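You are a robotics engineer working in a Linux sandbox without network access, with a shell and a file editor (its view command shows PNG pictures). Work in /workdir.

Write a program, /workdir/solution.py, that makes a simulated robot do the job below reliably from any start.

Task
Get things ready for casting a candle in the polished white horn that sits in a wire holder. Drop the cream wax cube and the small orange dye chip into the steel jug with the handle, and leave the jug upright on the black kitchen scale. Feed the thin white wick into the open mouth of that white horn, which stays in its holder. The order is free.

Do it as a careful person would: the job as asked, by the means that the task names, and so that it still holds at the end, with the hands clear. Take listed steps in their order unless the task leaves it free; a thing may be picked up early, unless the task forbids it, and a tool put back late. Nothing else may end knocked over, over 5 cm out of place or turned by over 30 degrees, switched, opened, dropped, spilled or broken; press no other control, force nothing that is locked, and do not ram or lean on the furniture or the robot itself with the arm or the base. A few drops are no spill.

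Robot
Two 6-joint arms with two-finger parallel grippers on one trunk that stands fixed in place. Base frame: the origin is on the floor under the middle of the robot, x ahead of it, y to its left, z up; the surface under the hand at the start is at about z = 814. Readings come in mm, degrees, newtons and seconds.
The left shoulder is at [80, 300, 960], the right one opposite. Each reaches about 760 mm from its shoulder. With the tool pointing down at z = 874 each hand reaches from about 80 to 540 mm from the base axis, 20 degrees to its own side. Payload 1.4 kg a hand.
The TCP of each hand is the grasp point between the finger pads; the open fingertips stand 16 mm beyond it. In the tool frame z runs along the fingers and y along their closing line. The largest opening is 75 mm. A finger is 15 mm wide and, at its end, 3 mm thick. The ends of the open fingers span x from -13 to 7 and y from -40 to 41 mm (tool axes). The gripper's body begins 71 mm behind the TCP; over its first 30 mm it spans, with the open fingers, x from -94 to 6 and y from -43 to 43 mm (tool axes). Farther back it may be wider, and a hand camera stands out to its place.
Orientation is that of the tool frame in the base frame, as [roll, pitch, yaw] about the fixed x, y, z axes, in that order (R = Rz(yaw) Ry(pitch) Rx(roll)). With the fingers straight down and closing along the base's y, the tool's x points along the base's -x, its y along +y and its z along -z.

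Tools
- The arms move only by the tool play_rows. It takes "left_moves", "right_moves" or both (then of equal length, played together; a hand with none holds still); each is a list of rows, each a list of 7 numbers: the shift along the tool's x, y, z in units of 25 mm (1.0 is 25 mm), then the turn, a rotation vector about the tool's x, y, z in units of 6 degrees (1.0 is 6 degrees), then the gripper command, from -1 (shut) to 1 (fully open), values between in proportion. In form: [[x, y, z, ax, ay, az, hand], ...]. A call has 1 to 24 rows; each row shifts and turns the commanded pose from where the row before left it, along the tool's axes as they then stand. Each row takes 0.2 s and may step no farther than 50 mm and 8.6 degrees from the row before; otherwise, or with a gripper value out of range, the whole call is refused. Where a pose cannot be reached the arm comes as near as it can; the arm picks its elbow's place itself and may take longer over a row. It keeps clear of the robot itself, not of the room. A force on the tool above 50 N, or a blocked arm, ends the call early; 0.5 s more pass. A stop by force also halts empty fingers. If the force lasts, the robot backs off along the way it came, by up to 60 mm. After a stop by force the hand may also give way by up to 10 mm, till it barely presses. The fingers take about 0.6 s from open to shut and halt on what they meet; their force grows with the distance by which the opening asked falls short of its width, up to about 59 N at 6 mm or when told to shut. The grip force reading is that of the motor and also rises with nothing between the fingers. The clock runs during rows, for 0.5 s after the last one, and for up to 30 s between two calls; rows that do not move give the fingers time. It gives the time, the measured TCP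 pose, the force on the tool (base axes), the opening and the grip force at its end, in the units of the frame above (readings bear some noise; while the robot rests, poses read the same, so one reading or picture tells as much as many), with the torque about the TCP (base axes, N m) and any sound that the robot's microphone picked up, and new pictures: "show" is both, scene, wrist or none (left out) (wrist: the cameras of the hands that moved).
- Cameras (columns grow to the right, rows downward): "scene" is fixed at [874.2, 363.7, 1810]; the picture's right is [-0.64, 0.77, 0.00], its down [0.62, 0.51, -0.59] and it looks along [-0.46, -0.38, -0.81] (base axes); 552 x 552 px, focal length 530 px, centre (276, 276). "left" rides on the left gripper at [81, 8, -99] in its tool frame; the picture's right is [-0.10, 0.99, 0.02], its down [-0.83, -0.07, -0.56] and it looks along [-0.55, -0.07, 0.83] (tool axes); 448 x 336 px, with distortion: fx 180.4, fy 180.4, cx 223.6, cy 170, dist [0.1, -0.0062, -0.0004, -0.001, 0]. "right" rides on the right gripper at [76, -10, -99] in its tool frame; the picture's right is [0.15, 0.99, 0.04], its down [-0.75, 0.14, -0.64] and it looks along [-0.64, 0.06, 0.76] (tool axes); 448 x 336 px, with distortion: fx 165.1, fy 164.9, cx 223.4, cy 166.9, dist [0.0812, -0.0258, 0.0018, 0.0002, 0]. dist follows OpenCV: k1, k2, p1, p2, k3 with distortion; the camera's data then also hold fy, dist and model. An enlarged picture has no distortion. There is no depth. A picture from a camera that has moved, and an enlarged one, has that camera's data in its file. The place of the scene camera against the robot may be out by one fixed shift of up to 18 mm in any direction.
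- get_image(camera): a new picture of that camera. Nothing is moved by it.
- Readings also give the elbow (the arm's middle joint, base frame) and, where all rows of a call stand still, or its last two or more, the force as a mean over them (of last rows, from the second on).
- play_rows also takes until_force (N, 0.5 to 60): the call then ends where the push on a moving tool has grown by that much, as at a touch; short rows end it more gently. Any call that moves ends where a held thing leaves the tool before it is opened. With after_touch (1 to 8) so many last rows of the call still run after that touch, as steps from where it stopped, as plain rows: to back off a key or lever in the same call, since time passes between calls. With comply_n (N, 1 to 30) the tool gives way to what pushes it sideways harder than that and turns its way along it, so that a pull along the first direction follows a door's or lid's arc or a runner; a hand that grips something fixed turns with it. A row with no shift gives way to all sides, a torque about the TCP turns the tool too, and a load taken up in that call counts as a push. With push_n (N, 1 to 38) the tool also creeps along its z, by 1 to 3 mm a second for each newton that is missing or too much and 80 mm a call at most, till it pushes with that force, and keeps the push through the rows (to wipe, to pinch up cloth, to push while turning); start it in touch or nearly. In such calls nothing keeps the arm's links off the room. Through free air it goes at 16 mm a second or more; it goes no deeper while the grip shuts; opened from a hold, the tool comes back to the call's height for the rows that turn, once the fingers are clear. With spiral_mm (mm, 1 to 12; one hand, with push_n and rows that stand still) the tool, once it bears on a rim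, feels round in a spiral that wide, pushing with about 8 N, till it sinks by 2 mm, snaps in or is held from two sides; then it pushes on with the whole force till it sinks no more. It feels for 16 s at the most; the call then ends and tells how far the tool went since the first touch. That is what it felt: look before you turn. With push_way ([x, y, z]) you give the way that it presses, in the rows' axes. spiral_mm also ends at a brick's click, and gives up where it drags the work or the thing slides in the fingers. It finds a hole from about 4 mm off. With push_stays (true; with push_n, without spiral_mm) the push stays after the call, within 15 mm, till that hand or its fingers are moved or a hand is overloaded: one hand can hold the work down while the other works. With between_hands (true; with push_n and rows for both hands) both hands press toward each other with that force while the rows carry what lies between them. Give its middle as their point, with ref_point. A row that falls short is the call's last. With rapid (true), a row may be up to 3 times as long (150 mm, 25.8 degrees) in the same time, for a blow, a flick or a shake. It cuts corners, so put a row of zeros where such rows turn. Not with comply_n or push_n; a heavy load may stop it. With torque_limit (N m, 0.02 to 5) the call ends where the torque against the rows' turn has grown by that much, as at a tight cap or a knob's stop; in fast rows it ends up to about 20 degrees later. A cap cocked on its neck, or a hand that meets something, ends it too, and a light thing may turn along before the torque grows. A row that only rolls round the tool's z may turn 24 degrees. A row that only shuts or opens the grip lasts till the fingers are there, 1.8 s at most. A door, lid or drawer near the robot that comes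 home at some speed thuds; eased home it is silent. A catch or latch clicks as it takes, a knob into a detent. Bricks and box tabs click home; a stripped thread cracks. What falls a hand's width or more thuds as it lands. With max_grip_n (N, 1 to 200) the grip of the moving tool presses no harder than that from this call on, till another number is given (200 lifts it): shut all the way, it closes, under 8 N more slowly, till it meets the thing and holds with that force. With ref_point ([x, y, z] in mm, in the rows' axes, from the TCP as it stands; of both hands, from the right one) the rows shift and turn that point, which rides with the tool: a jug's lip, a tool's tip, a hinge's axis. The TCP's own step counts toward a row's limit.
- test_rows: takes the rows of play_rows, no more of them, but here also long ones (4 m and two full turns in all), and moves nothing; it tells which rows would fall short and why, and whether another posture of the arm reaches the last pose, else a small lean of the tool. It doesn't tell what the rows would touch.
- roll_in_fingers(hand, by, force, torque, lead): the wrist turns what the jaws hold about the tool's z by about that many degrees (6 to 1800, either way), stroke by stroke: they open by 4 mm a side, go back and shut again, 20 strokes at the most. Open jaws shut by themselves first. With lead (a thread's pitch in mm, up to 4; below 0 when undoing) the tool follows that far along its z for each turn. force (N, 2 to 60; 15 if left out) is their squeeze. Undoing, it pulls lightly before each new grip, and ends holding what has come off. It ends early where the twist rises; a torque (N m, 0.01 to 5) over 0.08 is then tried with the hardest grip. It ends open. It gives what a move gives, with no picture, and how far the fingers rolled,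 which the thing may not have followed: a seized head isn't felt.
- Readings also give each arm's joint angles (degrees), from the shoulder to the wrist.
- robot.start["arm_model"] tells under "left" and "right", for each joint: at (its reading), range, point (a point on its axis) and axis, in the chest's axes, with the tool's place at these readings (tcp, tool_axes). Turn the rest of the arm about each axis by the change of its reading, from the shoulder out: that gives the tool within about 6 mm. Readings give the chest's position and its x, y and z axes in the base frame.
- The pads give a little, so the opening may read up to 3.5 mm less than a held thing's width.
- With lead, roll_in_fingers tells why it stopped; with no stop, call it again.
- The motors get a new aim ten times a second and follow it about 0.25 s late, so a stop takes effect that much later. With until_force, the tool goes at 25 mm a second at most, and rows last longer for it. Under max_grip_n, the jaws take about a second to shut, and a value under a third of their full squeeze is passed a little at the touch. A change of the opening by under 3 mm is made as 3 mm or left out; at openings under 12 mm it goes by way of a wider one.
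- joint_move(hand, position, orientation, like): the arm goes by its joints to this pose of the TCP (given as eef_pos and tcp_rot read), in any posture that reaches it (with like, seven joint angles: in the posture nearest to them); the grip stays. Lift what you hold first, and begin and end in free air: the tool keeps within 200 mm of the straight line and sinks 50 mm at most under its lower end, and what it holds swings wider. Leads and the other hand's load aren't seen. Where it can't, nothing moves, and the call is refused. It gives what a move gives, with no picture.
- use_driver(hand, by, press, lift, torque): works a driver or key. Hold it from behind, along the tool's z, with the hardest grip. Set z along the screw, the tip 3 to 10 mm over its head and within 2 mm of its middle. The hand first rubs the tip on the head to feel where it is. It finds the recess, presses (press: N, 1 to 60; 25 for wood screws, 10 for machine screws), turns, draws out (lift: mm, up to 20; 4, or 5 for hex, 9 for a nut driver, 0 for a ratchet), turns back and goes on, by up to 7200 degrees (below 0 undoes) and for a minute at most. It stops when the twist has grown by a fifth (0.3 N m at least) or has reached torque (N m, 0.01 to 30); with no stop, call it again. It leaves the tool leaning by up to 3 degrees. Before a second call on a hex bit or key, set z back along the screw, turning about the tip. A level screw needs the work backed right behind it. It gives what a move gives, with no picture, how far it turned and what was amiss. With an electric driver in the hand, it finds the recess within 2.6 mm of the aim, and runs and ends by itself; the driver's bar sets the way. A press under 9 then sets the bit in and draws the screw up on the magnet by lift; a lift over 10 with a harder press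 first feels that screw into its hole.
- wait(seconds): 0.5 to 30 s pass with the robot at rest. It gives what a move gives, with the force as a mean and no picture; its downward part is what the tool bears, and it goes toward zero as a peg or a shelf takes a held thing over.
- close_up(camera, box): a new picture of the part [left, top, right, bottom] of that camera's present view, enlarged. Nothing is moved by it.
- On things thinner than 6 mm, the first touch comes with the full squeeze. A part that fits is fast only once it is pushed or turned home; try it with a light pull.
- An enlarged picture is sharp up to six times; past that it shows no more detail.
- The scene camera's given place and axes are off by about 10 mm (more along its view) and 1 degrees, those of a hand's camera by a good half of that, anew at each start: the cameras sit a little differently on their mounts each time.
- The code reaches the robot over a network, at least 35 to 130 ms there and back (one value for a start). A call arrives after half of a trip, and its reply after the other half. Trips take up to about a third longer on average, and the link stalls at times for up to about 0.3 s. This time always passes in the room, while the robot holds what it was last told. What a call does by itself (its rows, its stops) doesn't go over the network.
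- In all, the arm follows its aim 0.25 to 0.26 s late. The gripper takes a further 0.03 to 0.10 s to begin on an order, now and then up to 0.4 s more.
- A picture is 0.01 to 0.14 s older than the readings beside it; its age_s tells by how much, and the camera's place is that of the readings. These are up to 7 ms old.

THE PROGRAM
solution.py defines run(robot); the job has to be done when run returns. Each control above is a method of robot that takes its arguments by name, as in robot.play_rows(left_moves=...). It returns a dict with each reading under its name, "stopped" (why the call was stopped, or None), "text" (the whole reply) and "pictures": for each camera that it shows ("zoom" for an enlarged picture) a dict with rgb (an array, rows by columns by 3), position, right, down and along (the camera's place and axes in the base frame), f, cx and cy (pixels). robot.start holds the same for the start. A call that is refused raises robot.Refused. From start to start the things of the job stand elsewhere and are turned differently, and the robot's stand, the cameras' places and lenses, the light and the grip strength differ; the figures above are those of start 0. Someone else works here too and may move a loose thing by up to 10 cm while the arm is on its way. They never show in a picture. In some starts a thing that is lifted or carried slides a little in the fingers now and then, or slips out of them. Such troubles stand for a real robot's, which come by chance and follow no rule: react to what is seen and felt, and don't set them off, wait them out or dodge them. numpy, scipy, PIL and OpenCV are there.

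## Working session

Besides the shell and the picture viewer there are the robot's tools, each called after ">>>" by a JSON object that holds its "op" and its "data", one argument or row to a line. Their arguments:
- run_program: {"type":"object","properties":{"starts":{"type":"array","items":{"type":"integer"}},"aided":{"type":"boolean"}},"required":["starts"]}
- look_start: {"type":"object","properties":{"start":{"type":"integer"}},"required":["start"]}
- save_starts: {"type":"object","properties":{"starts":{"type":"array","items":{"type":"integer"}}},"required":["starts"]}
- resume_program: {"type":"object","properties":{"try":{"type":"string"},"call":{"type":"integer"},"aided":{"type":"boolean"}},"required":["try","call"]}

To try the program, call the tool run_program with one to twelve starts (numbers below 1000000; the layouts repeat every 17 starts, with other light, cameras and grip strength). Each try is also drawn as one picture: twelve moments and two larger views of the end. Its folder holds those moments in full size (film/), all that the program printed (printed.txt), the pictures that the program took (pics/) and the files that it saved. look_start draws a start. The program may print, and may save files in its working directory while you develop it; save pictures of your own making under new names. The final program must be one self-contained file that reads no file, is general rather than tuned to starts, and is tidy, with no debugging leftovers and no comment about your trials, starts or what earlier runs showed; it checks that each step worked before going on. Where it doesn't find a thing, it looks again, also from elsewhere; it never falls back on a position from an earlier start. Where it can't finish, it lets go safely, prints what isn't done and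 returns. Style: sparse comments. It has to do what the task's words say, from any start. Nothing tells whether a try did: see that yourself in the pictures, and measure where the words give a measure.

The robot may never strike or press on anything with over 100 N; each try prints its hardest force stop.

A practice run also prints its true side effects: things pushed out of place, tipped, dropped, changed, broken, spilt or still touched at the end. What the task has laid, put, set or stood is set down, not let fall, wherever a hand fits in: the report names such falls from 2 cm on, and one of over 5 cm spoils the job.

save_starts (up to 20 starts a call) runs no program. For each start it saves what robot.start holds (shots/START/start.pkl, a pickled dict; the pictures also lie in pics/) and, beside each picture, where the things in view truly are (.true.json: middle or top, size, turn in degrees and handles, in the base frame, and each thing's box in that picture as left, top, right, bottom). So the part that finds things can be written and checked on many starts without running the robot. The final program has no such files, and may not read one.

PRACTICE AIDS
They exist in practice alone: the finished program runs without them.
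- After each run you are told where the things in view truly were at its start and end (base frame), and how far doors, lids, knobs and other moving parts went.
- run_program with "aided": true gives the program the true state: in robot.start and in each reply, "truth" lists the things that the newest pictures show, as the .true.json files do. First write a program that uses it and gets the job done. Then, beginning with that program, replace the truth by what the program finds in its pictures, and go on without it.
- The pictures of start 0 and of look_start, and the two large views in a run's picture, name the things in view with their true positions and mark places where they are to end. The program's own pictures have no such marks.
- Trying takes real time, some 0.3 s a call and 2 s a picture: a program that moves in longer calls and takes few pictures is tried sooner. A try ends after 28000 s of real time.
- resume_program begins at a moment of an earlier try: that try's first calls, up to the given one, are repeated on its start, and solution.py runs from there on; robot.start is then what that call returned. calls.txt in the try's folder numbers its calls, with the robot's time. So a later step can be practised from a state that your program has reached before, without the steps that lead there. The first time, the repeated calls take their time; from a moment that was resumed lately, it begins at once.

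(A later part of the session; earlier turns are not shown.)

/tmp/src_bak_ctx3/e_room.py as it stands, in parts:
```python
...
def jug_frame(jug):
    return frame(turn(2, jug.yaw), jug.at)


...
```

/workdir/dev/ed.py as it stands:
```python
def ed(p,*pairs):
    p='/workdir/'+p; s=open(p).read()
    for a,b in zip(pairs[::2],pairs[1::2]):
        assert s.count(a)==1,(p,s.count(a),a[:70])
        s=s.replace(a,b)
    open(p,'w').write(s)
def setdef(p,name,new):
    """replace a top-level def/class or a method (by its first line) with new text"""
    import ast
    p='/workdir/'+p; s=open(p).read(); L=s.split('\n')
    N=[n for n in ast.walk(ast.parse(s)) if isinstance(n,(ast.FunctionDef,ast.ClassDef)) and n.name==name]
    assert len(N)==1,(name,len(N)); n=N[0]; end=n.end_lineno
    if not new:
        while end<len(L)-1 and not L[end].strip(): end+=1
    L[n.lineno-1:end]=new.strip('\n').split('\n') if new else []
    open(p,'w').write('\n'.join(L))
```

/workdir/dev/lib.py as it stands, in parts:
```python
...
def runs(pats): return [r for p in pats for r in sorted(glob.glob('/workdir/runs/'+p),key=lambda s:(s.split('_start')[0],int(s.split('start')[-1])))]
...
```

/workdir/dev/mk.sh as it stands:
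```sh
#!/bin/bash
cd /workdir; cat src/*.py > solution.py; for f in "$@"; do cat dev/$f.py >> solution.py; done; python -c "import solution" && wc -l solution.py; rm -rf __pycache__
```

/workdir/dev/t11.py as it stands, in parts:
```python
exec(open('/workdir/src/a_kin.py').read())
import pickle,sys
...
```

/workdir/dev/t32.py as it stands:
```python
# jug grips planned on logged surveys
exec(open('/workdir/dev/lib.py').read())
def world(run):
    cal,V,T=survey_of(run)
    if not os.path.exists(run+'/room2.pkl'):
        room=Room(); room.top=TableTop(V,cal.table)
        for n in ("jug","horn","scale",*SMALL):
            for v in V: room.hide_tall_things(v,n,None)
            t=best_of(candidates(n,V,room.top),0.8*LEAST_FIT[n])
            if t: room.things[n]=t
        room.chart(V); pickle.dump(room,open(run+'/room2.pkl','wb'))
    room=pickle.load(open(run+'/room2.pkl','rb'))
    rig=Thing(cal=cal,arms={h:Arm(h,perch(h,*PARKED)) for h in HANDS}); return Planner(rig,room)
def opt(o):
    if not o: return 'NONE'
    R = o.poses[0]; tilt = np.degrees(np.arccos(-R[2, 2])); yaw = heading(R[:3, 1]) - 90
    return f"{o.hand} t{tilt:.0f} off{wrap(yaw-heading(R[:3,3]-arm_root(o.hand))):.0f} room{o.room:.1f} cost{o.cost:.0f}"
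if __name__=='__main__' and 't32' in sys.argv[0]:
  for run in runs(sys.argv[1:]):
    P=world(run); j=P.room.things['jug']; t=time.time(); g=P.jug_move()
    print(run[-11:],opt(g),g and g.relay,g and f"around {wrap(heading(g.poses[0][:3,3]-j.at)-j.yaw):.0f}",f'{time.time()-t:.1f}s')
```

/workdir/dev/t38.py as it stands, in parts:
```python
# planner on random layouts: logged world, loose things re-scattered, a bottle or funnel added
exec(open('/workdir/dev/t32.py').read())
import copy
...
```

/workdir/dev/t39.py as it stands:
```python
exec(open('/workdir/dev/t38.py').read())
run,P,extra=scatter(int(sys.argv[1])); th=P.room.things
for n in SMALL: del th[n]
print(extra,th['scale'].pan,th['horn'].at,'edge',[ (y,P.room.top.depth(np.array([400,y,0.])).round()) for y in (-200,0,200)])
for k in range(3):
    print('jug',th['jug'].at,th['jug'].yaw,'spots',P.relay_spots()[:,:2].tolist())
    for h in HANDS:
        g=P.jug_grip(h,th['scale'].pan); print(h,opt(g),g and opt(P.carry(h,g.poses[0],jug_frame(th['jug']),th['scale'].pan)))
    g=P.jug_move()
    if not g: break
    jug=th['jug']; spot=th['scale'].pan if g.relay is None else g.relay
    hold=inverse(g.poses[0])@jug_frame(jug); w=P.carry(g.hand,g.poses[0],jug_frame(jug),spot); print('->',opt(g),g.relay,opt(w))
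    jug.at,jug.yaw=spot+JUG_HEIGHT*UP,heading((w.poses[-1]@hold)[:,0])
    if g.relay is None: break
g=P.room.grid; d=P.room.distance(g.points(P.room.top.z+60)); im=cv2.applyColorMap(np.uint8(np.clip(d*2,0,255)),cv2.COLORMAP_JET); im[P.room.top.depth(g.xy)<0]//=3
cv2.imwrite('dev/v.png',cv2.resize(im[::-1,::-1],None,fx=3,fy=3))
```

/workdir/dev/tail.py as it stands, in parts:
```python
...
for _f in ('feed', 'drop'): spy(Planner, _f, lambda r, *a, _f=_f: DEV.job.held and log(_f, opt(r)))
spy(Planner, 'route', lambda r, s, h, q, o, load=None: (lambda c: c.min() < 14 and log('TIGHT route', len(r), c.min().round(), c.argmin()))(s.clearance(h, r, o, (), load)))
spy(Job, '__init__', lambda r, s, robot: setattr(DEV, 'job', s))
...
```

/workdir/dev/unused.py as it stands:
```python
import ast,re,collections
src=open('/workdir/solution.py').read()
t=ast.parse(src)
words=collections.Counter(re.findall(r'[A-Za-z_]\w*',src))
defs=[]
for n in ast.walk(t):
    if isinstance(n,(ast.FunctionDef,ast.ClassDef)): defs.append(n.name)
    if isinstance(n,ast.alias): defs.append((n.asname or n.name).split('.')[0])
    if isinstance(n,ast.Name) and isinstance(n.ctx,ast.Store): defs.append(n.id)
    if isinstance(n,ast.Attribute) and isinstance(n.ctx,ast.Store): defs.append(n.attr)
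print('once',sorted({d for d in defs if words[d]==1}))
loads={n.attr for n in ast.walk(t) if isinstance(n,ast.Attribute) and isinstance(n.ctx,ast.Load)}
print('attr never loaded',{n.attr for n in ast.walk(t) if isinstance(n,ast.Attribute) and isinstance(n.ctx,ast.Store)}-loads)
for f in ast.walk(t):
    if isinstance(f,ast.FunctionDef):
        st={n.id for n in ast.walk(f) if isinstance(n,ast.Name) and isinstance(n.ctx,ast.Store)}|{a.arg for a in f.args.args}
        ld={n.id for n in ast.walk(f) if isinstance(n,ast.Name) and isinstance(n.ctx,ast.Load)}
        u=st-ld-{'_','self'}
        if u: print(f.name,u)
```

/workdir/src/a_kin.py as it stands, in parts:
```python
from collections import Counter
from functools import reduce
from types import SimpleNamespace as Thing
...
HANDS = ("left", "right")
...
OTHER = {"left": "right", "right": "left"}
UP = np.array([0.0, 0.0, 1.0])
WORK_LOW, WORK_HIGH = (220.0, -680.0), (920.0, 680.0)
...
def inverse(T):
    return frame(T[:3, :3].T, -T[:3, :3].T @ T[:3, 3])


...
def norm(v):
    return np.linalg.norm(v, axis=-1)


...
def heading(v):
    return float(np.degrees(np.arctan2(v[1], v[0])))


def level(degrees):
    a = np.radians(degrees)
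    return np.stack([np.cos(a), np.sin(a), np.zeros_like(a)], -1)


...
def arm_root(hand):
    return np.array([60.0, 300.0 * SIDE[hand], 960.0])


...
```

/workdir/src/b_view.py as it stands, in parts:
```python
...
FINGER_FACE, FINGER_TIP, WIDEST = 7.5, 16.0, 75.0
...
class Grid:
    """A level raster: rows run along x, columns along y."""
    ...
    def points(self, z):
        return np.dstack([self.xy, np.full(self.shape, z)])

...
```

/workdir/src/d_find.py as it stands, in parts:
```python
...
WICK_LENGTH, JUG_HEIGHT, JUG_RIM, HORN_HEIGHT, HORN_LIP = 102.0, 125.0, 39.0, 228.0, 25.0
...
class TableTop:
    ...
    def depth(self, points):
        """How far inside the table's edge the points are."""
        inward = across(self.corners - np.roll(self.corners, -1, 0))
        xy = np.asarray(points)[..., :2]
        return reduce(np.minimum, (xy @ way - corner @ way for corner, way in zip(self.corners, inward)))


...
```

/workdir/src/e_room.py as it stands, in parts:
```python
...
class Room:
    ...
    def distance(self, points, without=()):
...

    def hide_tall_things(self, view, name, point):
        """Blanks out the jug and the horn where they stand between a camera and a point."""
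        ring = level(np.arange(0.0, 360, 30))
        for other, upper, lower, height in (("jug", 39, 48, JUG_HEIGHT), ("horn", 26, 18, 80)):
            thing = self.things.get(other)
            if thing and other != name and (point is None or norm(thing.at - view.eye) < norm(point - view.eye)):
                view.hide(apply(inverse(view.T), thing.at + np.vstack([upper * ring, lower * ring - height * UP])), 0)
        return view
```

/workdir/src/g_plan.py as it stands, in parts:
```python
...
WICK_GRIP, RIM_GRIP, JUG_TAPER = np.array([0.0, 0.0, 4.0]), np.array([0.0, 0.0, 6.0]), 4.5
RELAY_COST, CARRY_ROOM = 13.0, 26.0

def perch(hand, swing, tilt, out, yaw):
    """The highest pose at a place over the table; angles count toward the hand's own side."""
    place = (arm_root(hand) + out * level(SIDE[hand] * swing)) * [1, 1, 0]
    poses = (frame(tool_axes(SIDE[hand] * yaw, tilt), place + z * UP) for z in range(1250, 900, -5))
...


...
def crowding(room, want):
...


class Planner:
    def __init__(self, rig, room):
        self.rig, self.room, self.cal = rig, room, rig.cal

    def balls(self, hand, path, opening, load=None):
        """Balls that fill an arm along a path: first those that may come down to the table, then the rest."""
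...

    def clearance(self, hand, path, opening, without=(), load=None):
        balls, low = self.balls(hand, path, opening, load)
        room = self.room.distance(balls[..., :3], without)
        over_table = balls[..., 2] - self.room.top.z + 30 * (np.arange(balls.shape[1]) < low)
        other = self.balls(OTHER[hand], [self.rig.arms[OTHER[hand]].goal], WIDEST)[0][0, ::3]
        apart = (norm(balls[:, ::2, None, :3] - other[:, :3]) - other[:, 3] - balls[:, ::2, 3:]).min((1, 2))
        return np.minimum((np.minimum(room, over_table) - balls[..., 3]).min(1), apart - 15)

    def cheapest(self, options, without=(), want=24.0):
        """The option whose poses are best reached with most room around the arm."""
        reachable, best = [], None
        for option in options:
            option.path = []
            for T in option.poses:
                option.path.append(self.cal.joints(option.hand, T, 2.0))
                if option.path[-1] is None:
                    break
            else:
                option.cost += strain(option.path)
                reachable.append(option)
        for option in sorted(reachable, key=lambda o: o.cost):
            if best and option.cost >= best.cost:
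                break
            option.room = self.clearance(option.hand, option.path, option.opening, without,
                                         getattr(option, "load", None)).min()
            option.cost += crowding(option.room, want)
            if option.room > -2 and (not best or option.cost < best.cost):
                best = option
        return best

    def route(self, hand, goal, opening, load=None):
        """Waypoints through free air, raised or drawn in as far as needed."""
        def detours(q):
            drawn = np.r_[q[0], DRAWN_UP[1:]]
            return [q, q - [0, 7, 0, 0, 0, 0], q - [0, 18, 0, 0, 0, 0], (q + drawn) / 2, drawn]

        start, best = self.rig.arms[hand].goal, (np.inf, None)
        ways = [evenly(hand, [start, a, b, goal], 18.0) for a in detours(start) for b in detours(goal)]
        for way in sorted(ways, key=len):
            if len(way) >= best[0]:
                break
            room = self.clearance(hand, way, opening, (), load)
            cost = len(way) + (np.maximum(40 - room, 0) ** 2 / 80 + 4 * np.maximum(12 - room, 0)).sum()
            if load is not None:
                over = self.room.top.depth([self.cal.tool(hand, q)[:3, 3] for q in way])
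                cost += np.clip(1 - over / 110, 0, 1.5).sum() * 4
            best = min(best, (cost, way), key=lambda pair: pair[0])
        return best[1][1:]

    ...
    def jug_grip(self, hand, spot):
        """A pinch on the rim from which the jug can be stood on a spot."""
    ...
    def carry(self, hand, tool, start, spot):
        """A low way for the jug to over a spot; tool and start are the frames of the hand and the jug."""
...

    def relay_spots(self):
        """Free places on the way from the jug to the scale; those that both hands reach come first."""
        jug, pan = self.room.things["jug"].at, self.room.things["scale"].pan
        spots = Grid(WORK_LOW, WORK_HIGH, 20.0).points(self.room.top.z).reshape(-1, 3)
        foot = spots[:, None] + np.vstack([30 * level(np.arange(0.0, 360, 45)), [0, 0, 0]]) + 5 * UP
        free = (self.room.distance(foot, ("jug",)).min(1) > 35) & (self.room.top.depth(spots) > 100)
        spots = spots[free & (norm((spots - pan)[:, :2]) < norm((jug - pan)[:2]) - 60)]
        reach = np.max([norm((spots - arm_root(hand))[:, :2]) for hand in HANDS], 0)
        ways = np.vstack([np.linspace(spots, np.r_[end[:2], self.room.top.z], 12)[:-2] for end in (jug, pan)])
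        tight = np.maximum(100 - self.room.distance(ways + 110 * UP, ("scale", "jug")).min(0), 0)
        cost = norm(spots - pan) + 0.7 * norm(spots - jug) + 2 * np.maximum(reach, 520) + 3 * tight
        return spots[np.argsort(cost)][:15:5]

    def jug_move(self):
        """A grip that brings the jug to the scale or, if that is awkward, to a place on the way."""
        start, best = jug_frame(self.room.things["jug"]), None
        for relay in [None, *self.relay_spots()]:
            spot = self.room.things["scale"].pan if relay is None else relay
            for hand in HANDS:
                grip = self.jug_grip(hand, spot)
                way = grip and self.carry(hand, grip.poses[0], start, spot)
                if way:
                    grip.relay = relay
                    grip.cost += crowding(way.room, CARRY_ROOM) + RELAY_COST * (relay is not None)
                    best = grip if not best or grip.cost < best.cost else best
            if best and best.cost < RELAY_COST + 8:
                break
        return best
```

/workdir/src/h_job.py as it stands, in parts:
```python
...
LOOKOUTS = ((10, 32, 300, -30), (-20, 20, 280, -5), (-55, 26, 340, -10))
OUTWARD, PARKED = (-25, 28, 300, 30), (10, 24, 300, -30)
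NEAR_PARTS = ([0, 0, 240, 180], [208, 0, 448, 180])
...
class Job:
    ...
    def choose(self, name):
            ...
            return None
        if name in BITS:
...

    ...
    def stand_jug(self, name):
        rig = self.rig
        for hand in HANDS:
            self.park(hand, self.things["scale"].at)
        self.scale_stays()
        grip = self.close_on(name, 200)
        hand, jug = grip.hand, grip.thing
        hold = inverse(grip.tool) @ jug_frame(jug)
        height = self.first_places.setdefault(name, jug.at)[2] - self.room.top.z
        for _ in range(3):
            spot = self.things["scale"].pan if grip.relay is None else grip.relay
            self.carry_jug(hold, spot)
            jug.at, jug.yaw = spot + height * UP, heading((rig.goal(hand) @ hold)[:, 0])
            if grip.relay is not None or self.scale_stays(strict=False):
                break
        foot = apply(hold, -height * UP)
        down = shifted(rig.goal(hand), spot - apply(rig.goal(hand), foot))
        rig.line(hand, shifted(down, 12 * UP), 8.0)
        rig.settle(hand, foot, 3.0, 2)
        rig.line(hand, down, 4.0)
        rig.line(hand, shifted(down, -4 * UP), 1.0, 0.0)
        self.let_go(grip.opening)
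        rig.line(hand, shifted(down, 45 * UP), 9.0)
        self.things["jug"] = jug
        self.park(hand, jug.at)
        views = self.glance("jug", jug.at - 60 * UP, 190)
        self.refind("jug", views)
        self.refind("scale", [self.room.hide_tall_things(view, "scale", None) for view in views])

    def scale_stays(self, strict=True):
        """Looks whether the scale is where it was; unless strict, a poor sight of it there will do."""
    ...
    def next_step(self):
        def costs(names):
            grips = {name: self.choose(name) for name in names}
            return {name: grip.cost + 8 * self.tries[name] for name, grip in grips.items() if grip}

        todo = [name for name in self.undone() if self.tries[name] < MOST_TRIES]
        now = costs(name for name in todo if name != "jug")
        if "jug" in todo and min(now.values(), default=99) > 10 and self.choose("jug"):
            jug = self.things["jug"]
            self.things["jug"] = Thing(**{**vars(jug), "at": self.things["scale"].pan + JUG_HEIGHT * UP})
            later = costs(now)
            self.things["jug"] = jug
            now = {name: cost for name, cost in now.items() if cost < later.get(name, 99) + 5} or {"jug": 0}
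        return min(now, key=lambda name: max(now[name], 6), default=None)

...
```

```bash
cd /workdir && python - <<'E'
import sys
sys.path.insert(0,'/workdir/dev')
from ed import *
s=open('src/g_plan.py').read()
i=s.index('    def relay_spots(self):')
s=s[:i]+'''    def relay_spots(self):
        """Free places on the way from the jug to the scale; those that both hands reach come first."""
        jug, pan = self.room.things["jug"].at, self.room.things["scale"].pan
        spots = Grid(WORK_LOW, WORK_HIGH, 20.0).points(self.room.top.z).reshape(-1, 3)
        foot = spots[:, None] + np.vstack([30 * level(np.arange(0.0, 360, 45)), [0, 0, 0]]) + 5 * UP
        free = (self.room.distance(foot, ("jug",)).min(1) > 35) & (self.room.top.depth(spots) > 70)
        spots = spots[free & (norm((spots - pan)[:, :2]) < norm((jug - pan)[:2]) - 60)]
        reach = np.max([norm((spots - arm_root(hand))[:, :2]) for hand in HANDS], 0)
        ways = np.vstack([np.linspace(spots, np.r_[end[:2], self.room.top.z], 12)[:-2] for end in (jug, pan)])
        tight = np.maximum(100 - self.room.distance(ways + 110 * UP, ("scale", "jug")).min(0), 0)
        edge = np.maximum(105 - self.room.top.depth(spots), 0)
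        cost = norm(spots - pan) + 0.7 * norm(spots - jug) + 2 * np.maximum(reach, 520) + 3 * tight + 6 * edge
        chosen = []
        for spot in spots[np.argsort(cost)]:
            if all(norm(spot - other) > 50 for other in chosen):
                chosen.append(spot)
        return chosen[:5]

    def jug_leg(self, spot):
        """The best grip with which the jug has a free way to a spot."""
        start, grips = jug_frame(self.room.things["jug"]), []
        for hand in HANDS:
            grip = self.jug_grip(hand, spot)
            way = grip and self.carry(hand, grip.poses[0], start, spot)
            if way:
                grip.spot, grip.last_yaw = spot, heading((way.poses[-1] @ inverse(grip.poses[0]) @ start)[:, 0])
                grip.cost += crowding(way.room, CARRY_ROOM)
                grips.append(grip)
        return min(grips, key=lambda grip: grip.cost, default=None)

    def jug_move(self):
        """A grip that brings the jug to the scale or, if that is awkward, to a place on the way."""
        pan = self.room.things["scale"].pan
        best = self.jug_leg(pan)
        for spot in self.relay_spots():
            if best and best.cost < RELAY_COST + 11:
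                break
            grip = self.jug_leg(spot)
            if grip:
                with self.room.jug_imagined(spot, grip.last_yaw):
                    onward = self.jug_leg(pan)
                grip.cost += RELAY_COST + (onward.cost if onward else 80)
                best = grip if not best or grip.cost < best.cost else best
        return best
'''
open('src/g_plan.py','w').write(s)
ed('src/g_plan.py','RELAY_COST, CARRY_ROOM = 13.0, 26.0','RELAY_COST, CARRY_ROOM, PARKED = 10.0, 26.0, (10, 24, 300, -30)',
'''        self.rig, self.room, self.cal = rig, room, rig.cal
''','''        self.rig, self.room, self.cal = rig, room, rig.cal
        self.parked = {hand: perch(hand, *PARKED) for hand in HANDS}
''',
'def clearance(self, hand, path, opening, without=(), load=None):','def clearance(self, hand, path, opening, other_joints, without=(), load=None):',
'other = self.balls(OTHER[hand], [self.rig.arms[OTHER[hand]].goal], WIDEST)[0][0, ::3]','other = self.balls(OTHER[hand], [other_joints], WIDEST)[0][0, ::3]',
'''            option.room = self.clearance(option.hand, option.path, option.opening, without,
                                         getattr(option, "load", None)).min()''',
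'''            option.room = self.clearance(option.hand, option.path, option.opening, self.parked[OTHER[option.hand]],
                                         without, getattr(option, "load", None)).min()''',
'room = self.clearance(hand, way, opening, (), load)','room = self.clearance(hand, way, opening, self.rig.arms[OTHER[hand]].goal, (), load)')
ed('src/e_room.py','''    def hide_tall_things(self''','''    @contextmanager
    def jug_imagined(self, spot, yaw):
        jug = self.things["jug"]
        self.things["jug"] = Thing(at=spot + JUG_HEIGHT * UP, yaw=yaw, radius=jug.radius, axis=UP)
        yield
        self.things["jug"] = jug

    def hide_tall_things(self''')
ed('src/a_kin.py','from functools import reduce','from contextlib import contextmanager\nfrom functools import reduce')
ed('src/h_job.py','OUTWARD, PARKED = (-25, 28, 300, 30), (10, 24, 300, -30)','OUTWARD = (-25, 28, 300, 30)',
'''        if "jug" in todo and min(now.values(), default=99) > 10 and self.choose("jug"):
            jug = self.things["jug"]
            self.things["jug"] = Thing(**{**vars(jug), "at": self.things["scale"].pan + JUG_HEIGHT * UP})
            later = costs(now)
            self.things["jug"] = jug
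''','''        if "jug" in todo and min(now.values(), default=99) > 10 and self.choose("jug"):
            with self.room.jug_imagined(self.things["scale"].pan, self.things["jug"].yaw):
                later = costs(now)
''',
'''        for _ in range(3):
            spot = self.things["scale"].pan if grip.relay is None else grip.relay
''','''        on_scale = grip.spot is self.things["scale"].pan
        for _ in range(3):
            spot = self.things["scale"].pan if on_scale else grip.spot
''','if grip.relay is not None or self.scale_stays(strict=False):','if not on_scale or self.scale_stays(strict=False):')
ed('dev/t38.py',"spot=th['scale'].pan if g.relay is None else g.relay","spot=g.spot")
ed('dev/t39.py',"spot=th['scale'].pan if g.relay is None else g.relay","spot=g.spot; g.relay=None if spot is th['scale'].pan else spot")
ed('dev/t32.py',"g and g.relay","g and g.spot")
ed('dev/tail.py',"s.clearance(h, r, o, (), load)","s.clearance(h, r, o, s.rig.arms[OTHER[h]].goal, (), load)")
E
grep -n "relay" src/h_job.py dev/fault.py; python dev/t39.py 130
(python dev/t38.py '[130,96,62,76,104,88,40,18,4,14,22]' > /tmp/a.txt 2>&1 &) ; python dev/t38.py '[75,73,31,95,87,127,23,11,19,21,27]' > /tmp/b.txt 2>&1; python dev/t32.py '021_*' '013_*'; cat /tmp/a.txt /tmp/b.txt
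```

```text
(array([530.,   4.]), 24) [ 510.8 -198.7  825. ] [ 713.5    8.7 1034.6] edge [(-200, np.float64(59.0)), (0, np.float64(45.0)), (200, np.float64(32.0))]
021_start75 left t24 off-17 room12.3 cost18 [480.   40.  798.7] around -70 1.3s
021_start77 right t42 off10 room7.6 cost18 [ 453.  -430.7  800.8] around 64 0.3s
021_start78 left t24 off26 room12.3 cost14 [420.  -40.  801.7] around 70 1.6s
021_start80 left t24 off-27 room12.4 cost17 [480.    0.  807.6] around -46 1.5s
021_start81 right t42 off34 room8.0 cost20 [ 471.4 -162.3  819.2] around 40 0.7s
021_start83 left t42 off-22 room7.9 cost16 [ 434.4 -198.6  810. ] around -68 0.6s
021_start84 left t24 off-66 room12.3 cost17 [400.   20.  799.9] around -78 2.0s
021_start88 left t36 off-33 room9.6 cost20 [500.  -60.  810.6] around -69 1.8s
013_start34 right t42 off-10 room8.1 cost13 [ 497.6 -263.2  832.1] around -80 0.4s
013_start35 right t36 off23 room9.6 cost10 [ 401.5 -291.8  850.8] around 39 0.7s
013_start36 right t42 off24 room7.7 cost17 [ 431.8 -205.7  811.4] around 28 0.7s
013_start41 left t24 off-17 room12.3 cost18 [480.   40.  799.7] around -70 1.4s
013_start43 right t42 off8 room7.7 cost18 [ 452.5 -433.8  802.8] around 64 0.4s
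013_start44 left t24 off26 room12.3 cost13 [420.  -40.  801.1] around 70 1.6s
013_start45 left t36 off-32 room9.6 cost6 [ 443.3 -137.8  823.5] around -69 0.7s
013_start46 left t24 off-27 room12.4 cost15 [460. -20. 808.] around -46 1.5s
013_start47 right t42 off33 room8.1 cost20 [ 474.3 -160.   820.9] around 40 0.7s
013_start48 left t36 off-44 room9.4 cost9 [ 459.9 -126.1  809.2] around -69 0.7s
013_start49 left t42 off-22 room7.9 cost16 [ 432.6 -198.   809.9] around -68 0.6s
013_start50 left t24 off-57 room12.2 cost16 [400.   20.  798.5] around -78 2.0s
130 L 12 cube:l3/r20 wick:l6/r18 chip:l7/r17 jug:l12/r12t24^42r25 jug:r2/r12t24^42r25
96 L 13 wick:l2/r20 cube:l8/r21 chip:l12/r10 jug:l22/r11t30^42r15 jug:r6/r11t30^42r19
62 L 1 wick:r2/r23 chip:l2/r30 cube:r11/r24 jug:r20/r10t36^42r9
76 L 7 cube:l3/r29 wick:l7/r16 chip:l17/r8 jug:l17/r12t24^42r22 jug:r5/r11t30^42r22
104 L 11 wick:l1/r24 cube:l2/r25 chip:l16/r22 jug:l18/r10t36^60r11
88 L 2 wick:r0/r34 cube:l1/r26 chip:l4/r25 jug:l27/r9t36^42r13 jug:r4/r11t30^42r37
40 L 7 wick:l3/r23 cube:l4/r24 chip:l5/r17 jug:l17/r12t24^42r22 jug:r3/r11t30^42r39
18 L 15 wick:r0/r26 chip:r8/r16 cube:r9/r16 jug:r19/r8t42^42r14
4 L 12 wick:l3/r22 cube:l3/r34 chip:l2/r26 jug:l14/r12t24^42r59 jug:r3/r12t24^42r63
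14 L 12 wick:l4/r25 cube:l3/r26 chip:l6/r22 jug:l17/r12t24^42r72 jug:r5/r11t30^42r72
22 L 12 wick:l3/r22 cube:l2/r33 jug:l13/r12t24^42r26 chip:l9/r15 jug:r3/r12t24^42r64
75 L 10 wick:r1/r26 cube:l4/r18 chip:l14/r15 jug:l20/r12t24^42r24 jug:r7/r10t36^42r20
73 L 13 wick:l1/r27 cube:l2/r27 chip:l1/r31 jug:l21/r11t30^42r12 jug:r2/r12t24^42r61
31 L 2 wick:r0/r34 cube:r6/r22 chip:l0/r31 jug:l20/r12t24^42r14 jug:r2/r12t24^42r34
95 L 1 wick:r4/r22 cube:l3/r21 chip:l8/r17 jug:l22/r11t30^42r16 jug:r7/r12t24^42r16
87 L 10 wick:r1/r26 chip:l7/r16 cube:r8/r26 jug:l20/r11t30^42r15 jug:r3/r12t24^42r22
127 L 2 wick:r0/r29 chip:l3/r28 cube:r26/r12 jug:l30/r4t48^42r27
23 L 7 cube:l2/r23 wick:l8/r16 jug:l15/r12t24^42r32 jug:r2/r11t30^42r42 chip:r5/r26
11 L 12 wick:l3/r21 chip:l7/r14 cube:l12/r33 jug:l14/r12t24^42r67 jug:r3/r11t30^42r72
19 L 7 wick:l3/r23 cube:l10/r17 jug:l15/r12t24^42r33 chip:l1/r24 jug:r3/r11t30^42r39
21 L 16 wick:r0/r33 chip:l3/r31 cube:l10/r13 jug:l14/r12t24^42r47 jug:r2/r12t24^42r52
27 L 7 chip:l1/r24 wick:l8/r16 cube:l14/r18 jug:l17/r12t24^42r72 jug:r5/r10t30^42r31Traceback (most recent call last):
  File "/workdir/dev/t39.py", line 6, in <module>
    print('jug',th['jug'].at,th['jug'].yaw,'spots',P.relay_spots()[:,:2].tolist())
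                                                   ~~~~~~~~~~~~~~~^^^^^^
TypeError: list indices must be integers or slices, not tuple
```

```bash
cd /workdir && python - <<'E'
import sys
sys.path.insert(0,'/workdir/dev')
from ed import *
ed('src/h_job.py','on_scale = grip.spot is self.things["scale"].pan','on_scale = np.array_equal(grip.spot, self.things["scale"].pan)')
E
cat > dev/t40.py <<'E'
exec(open('/workdir/dev/t32.py').read())
P=world(runs(['021_start75'])[0]); th=P.room.things
for d in (0,25,50,120):
    th['jug'].at=th['scale'].pan+[0,d,JUG_HEIGHT]; print(d,len(P.relay_spots()),opt(P.jug_move()))
E
python dev/t40.py; dev/mk.sh; awk 'length>120' solution.py; python dev/unused.py
(timeout 540 python dev/t38.py 'range(200,400,2)' > /tmp/a.txt 2>&1 &) ; timeout 540 python dev/t38.py 'range(201,400,2)' > /tmp/b.txt 2>&1; cat /tmp/a.txt /tmp/b.txt | wc -l; grep -hE "FAIL|Error|\^[0-9]+r(-?[0-9])( |$)|t(48|54|60|66)" /tmp/a.txt /tmp/b.txt
```

```text
0 0 right t30 off-9 room11.2 cost4
25 0 right t36 off-27 room9.6 cost5
50 0 right t36 off-22 room9.6 cost5
120 0 right t42 off-20 room8.0 cost15
1973 solution.py
once ['__call__']
attr never loaded set()
107
218 L 7 wick:l5/r19 cube:l2/r20 chip:l22/r8 jug:l32/r5t48^60r15
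283 L 12 wick:l4/r24 chip:r39/r5 jug:r35/r5t48^42r14 cube:r22/r12
```

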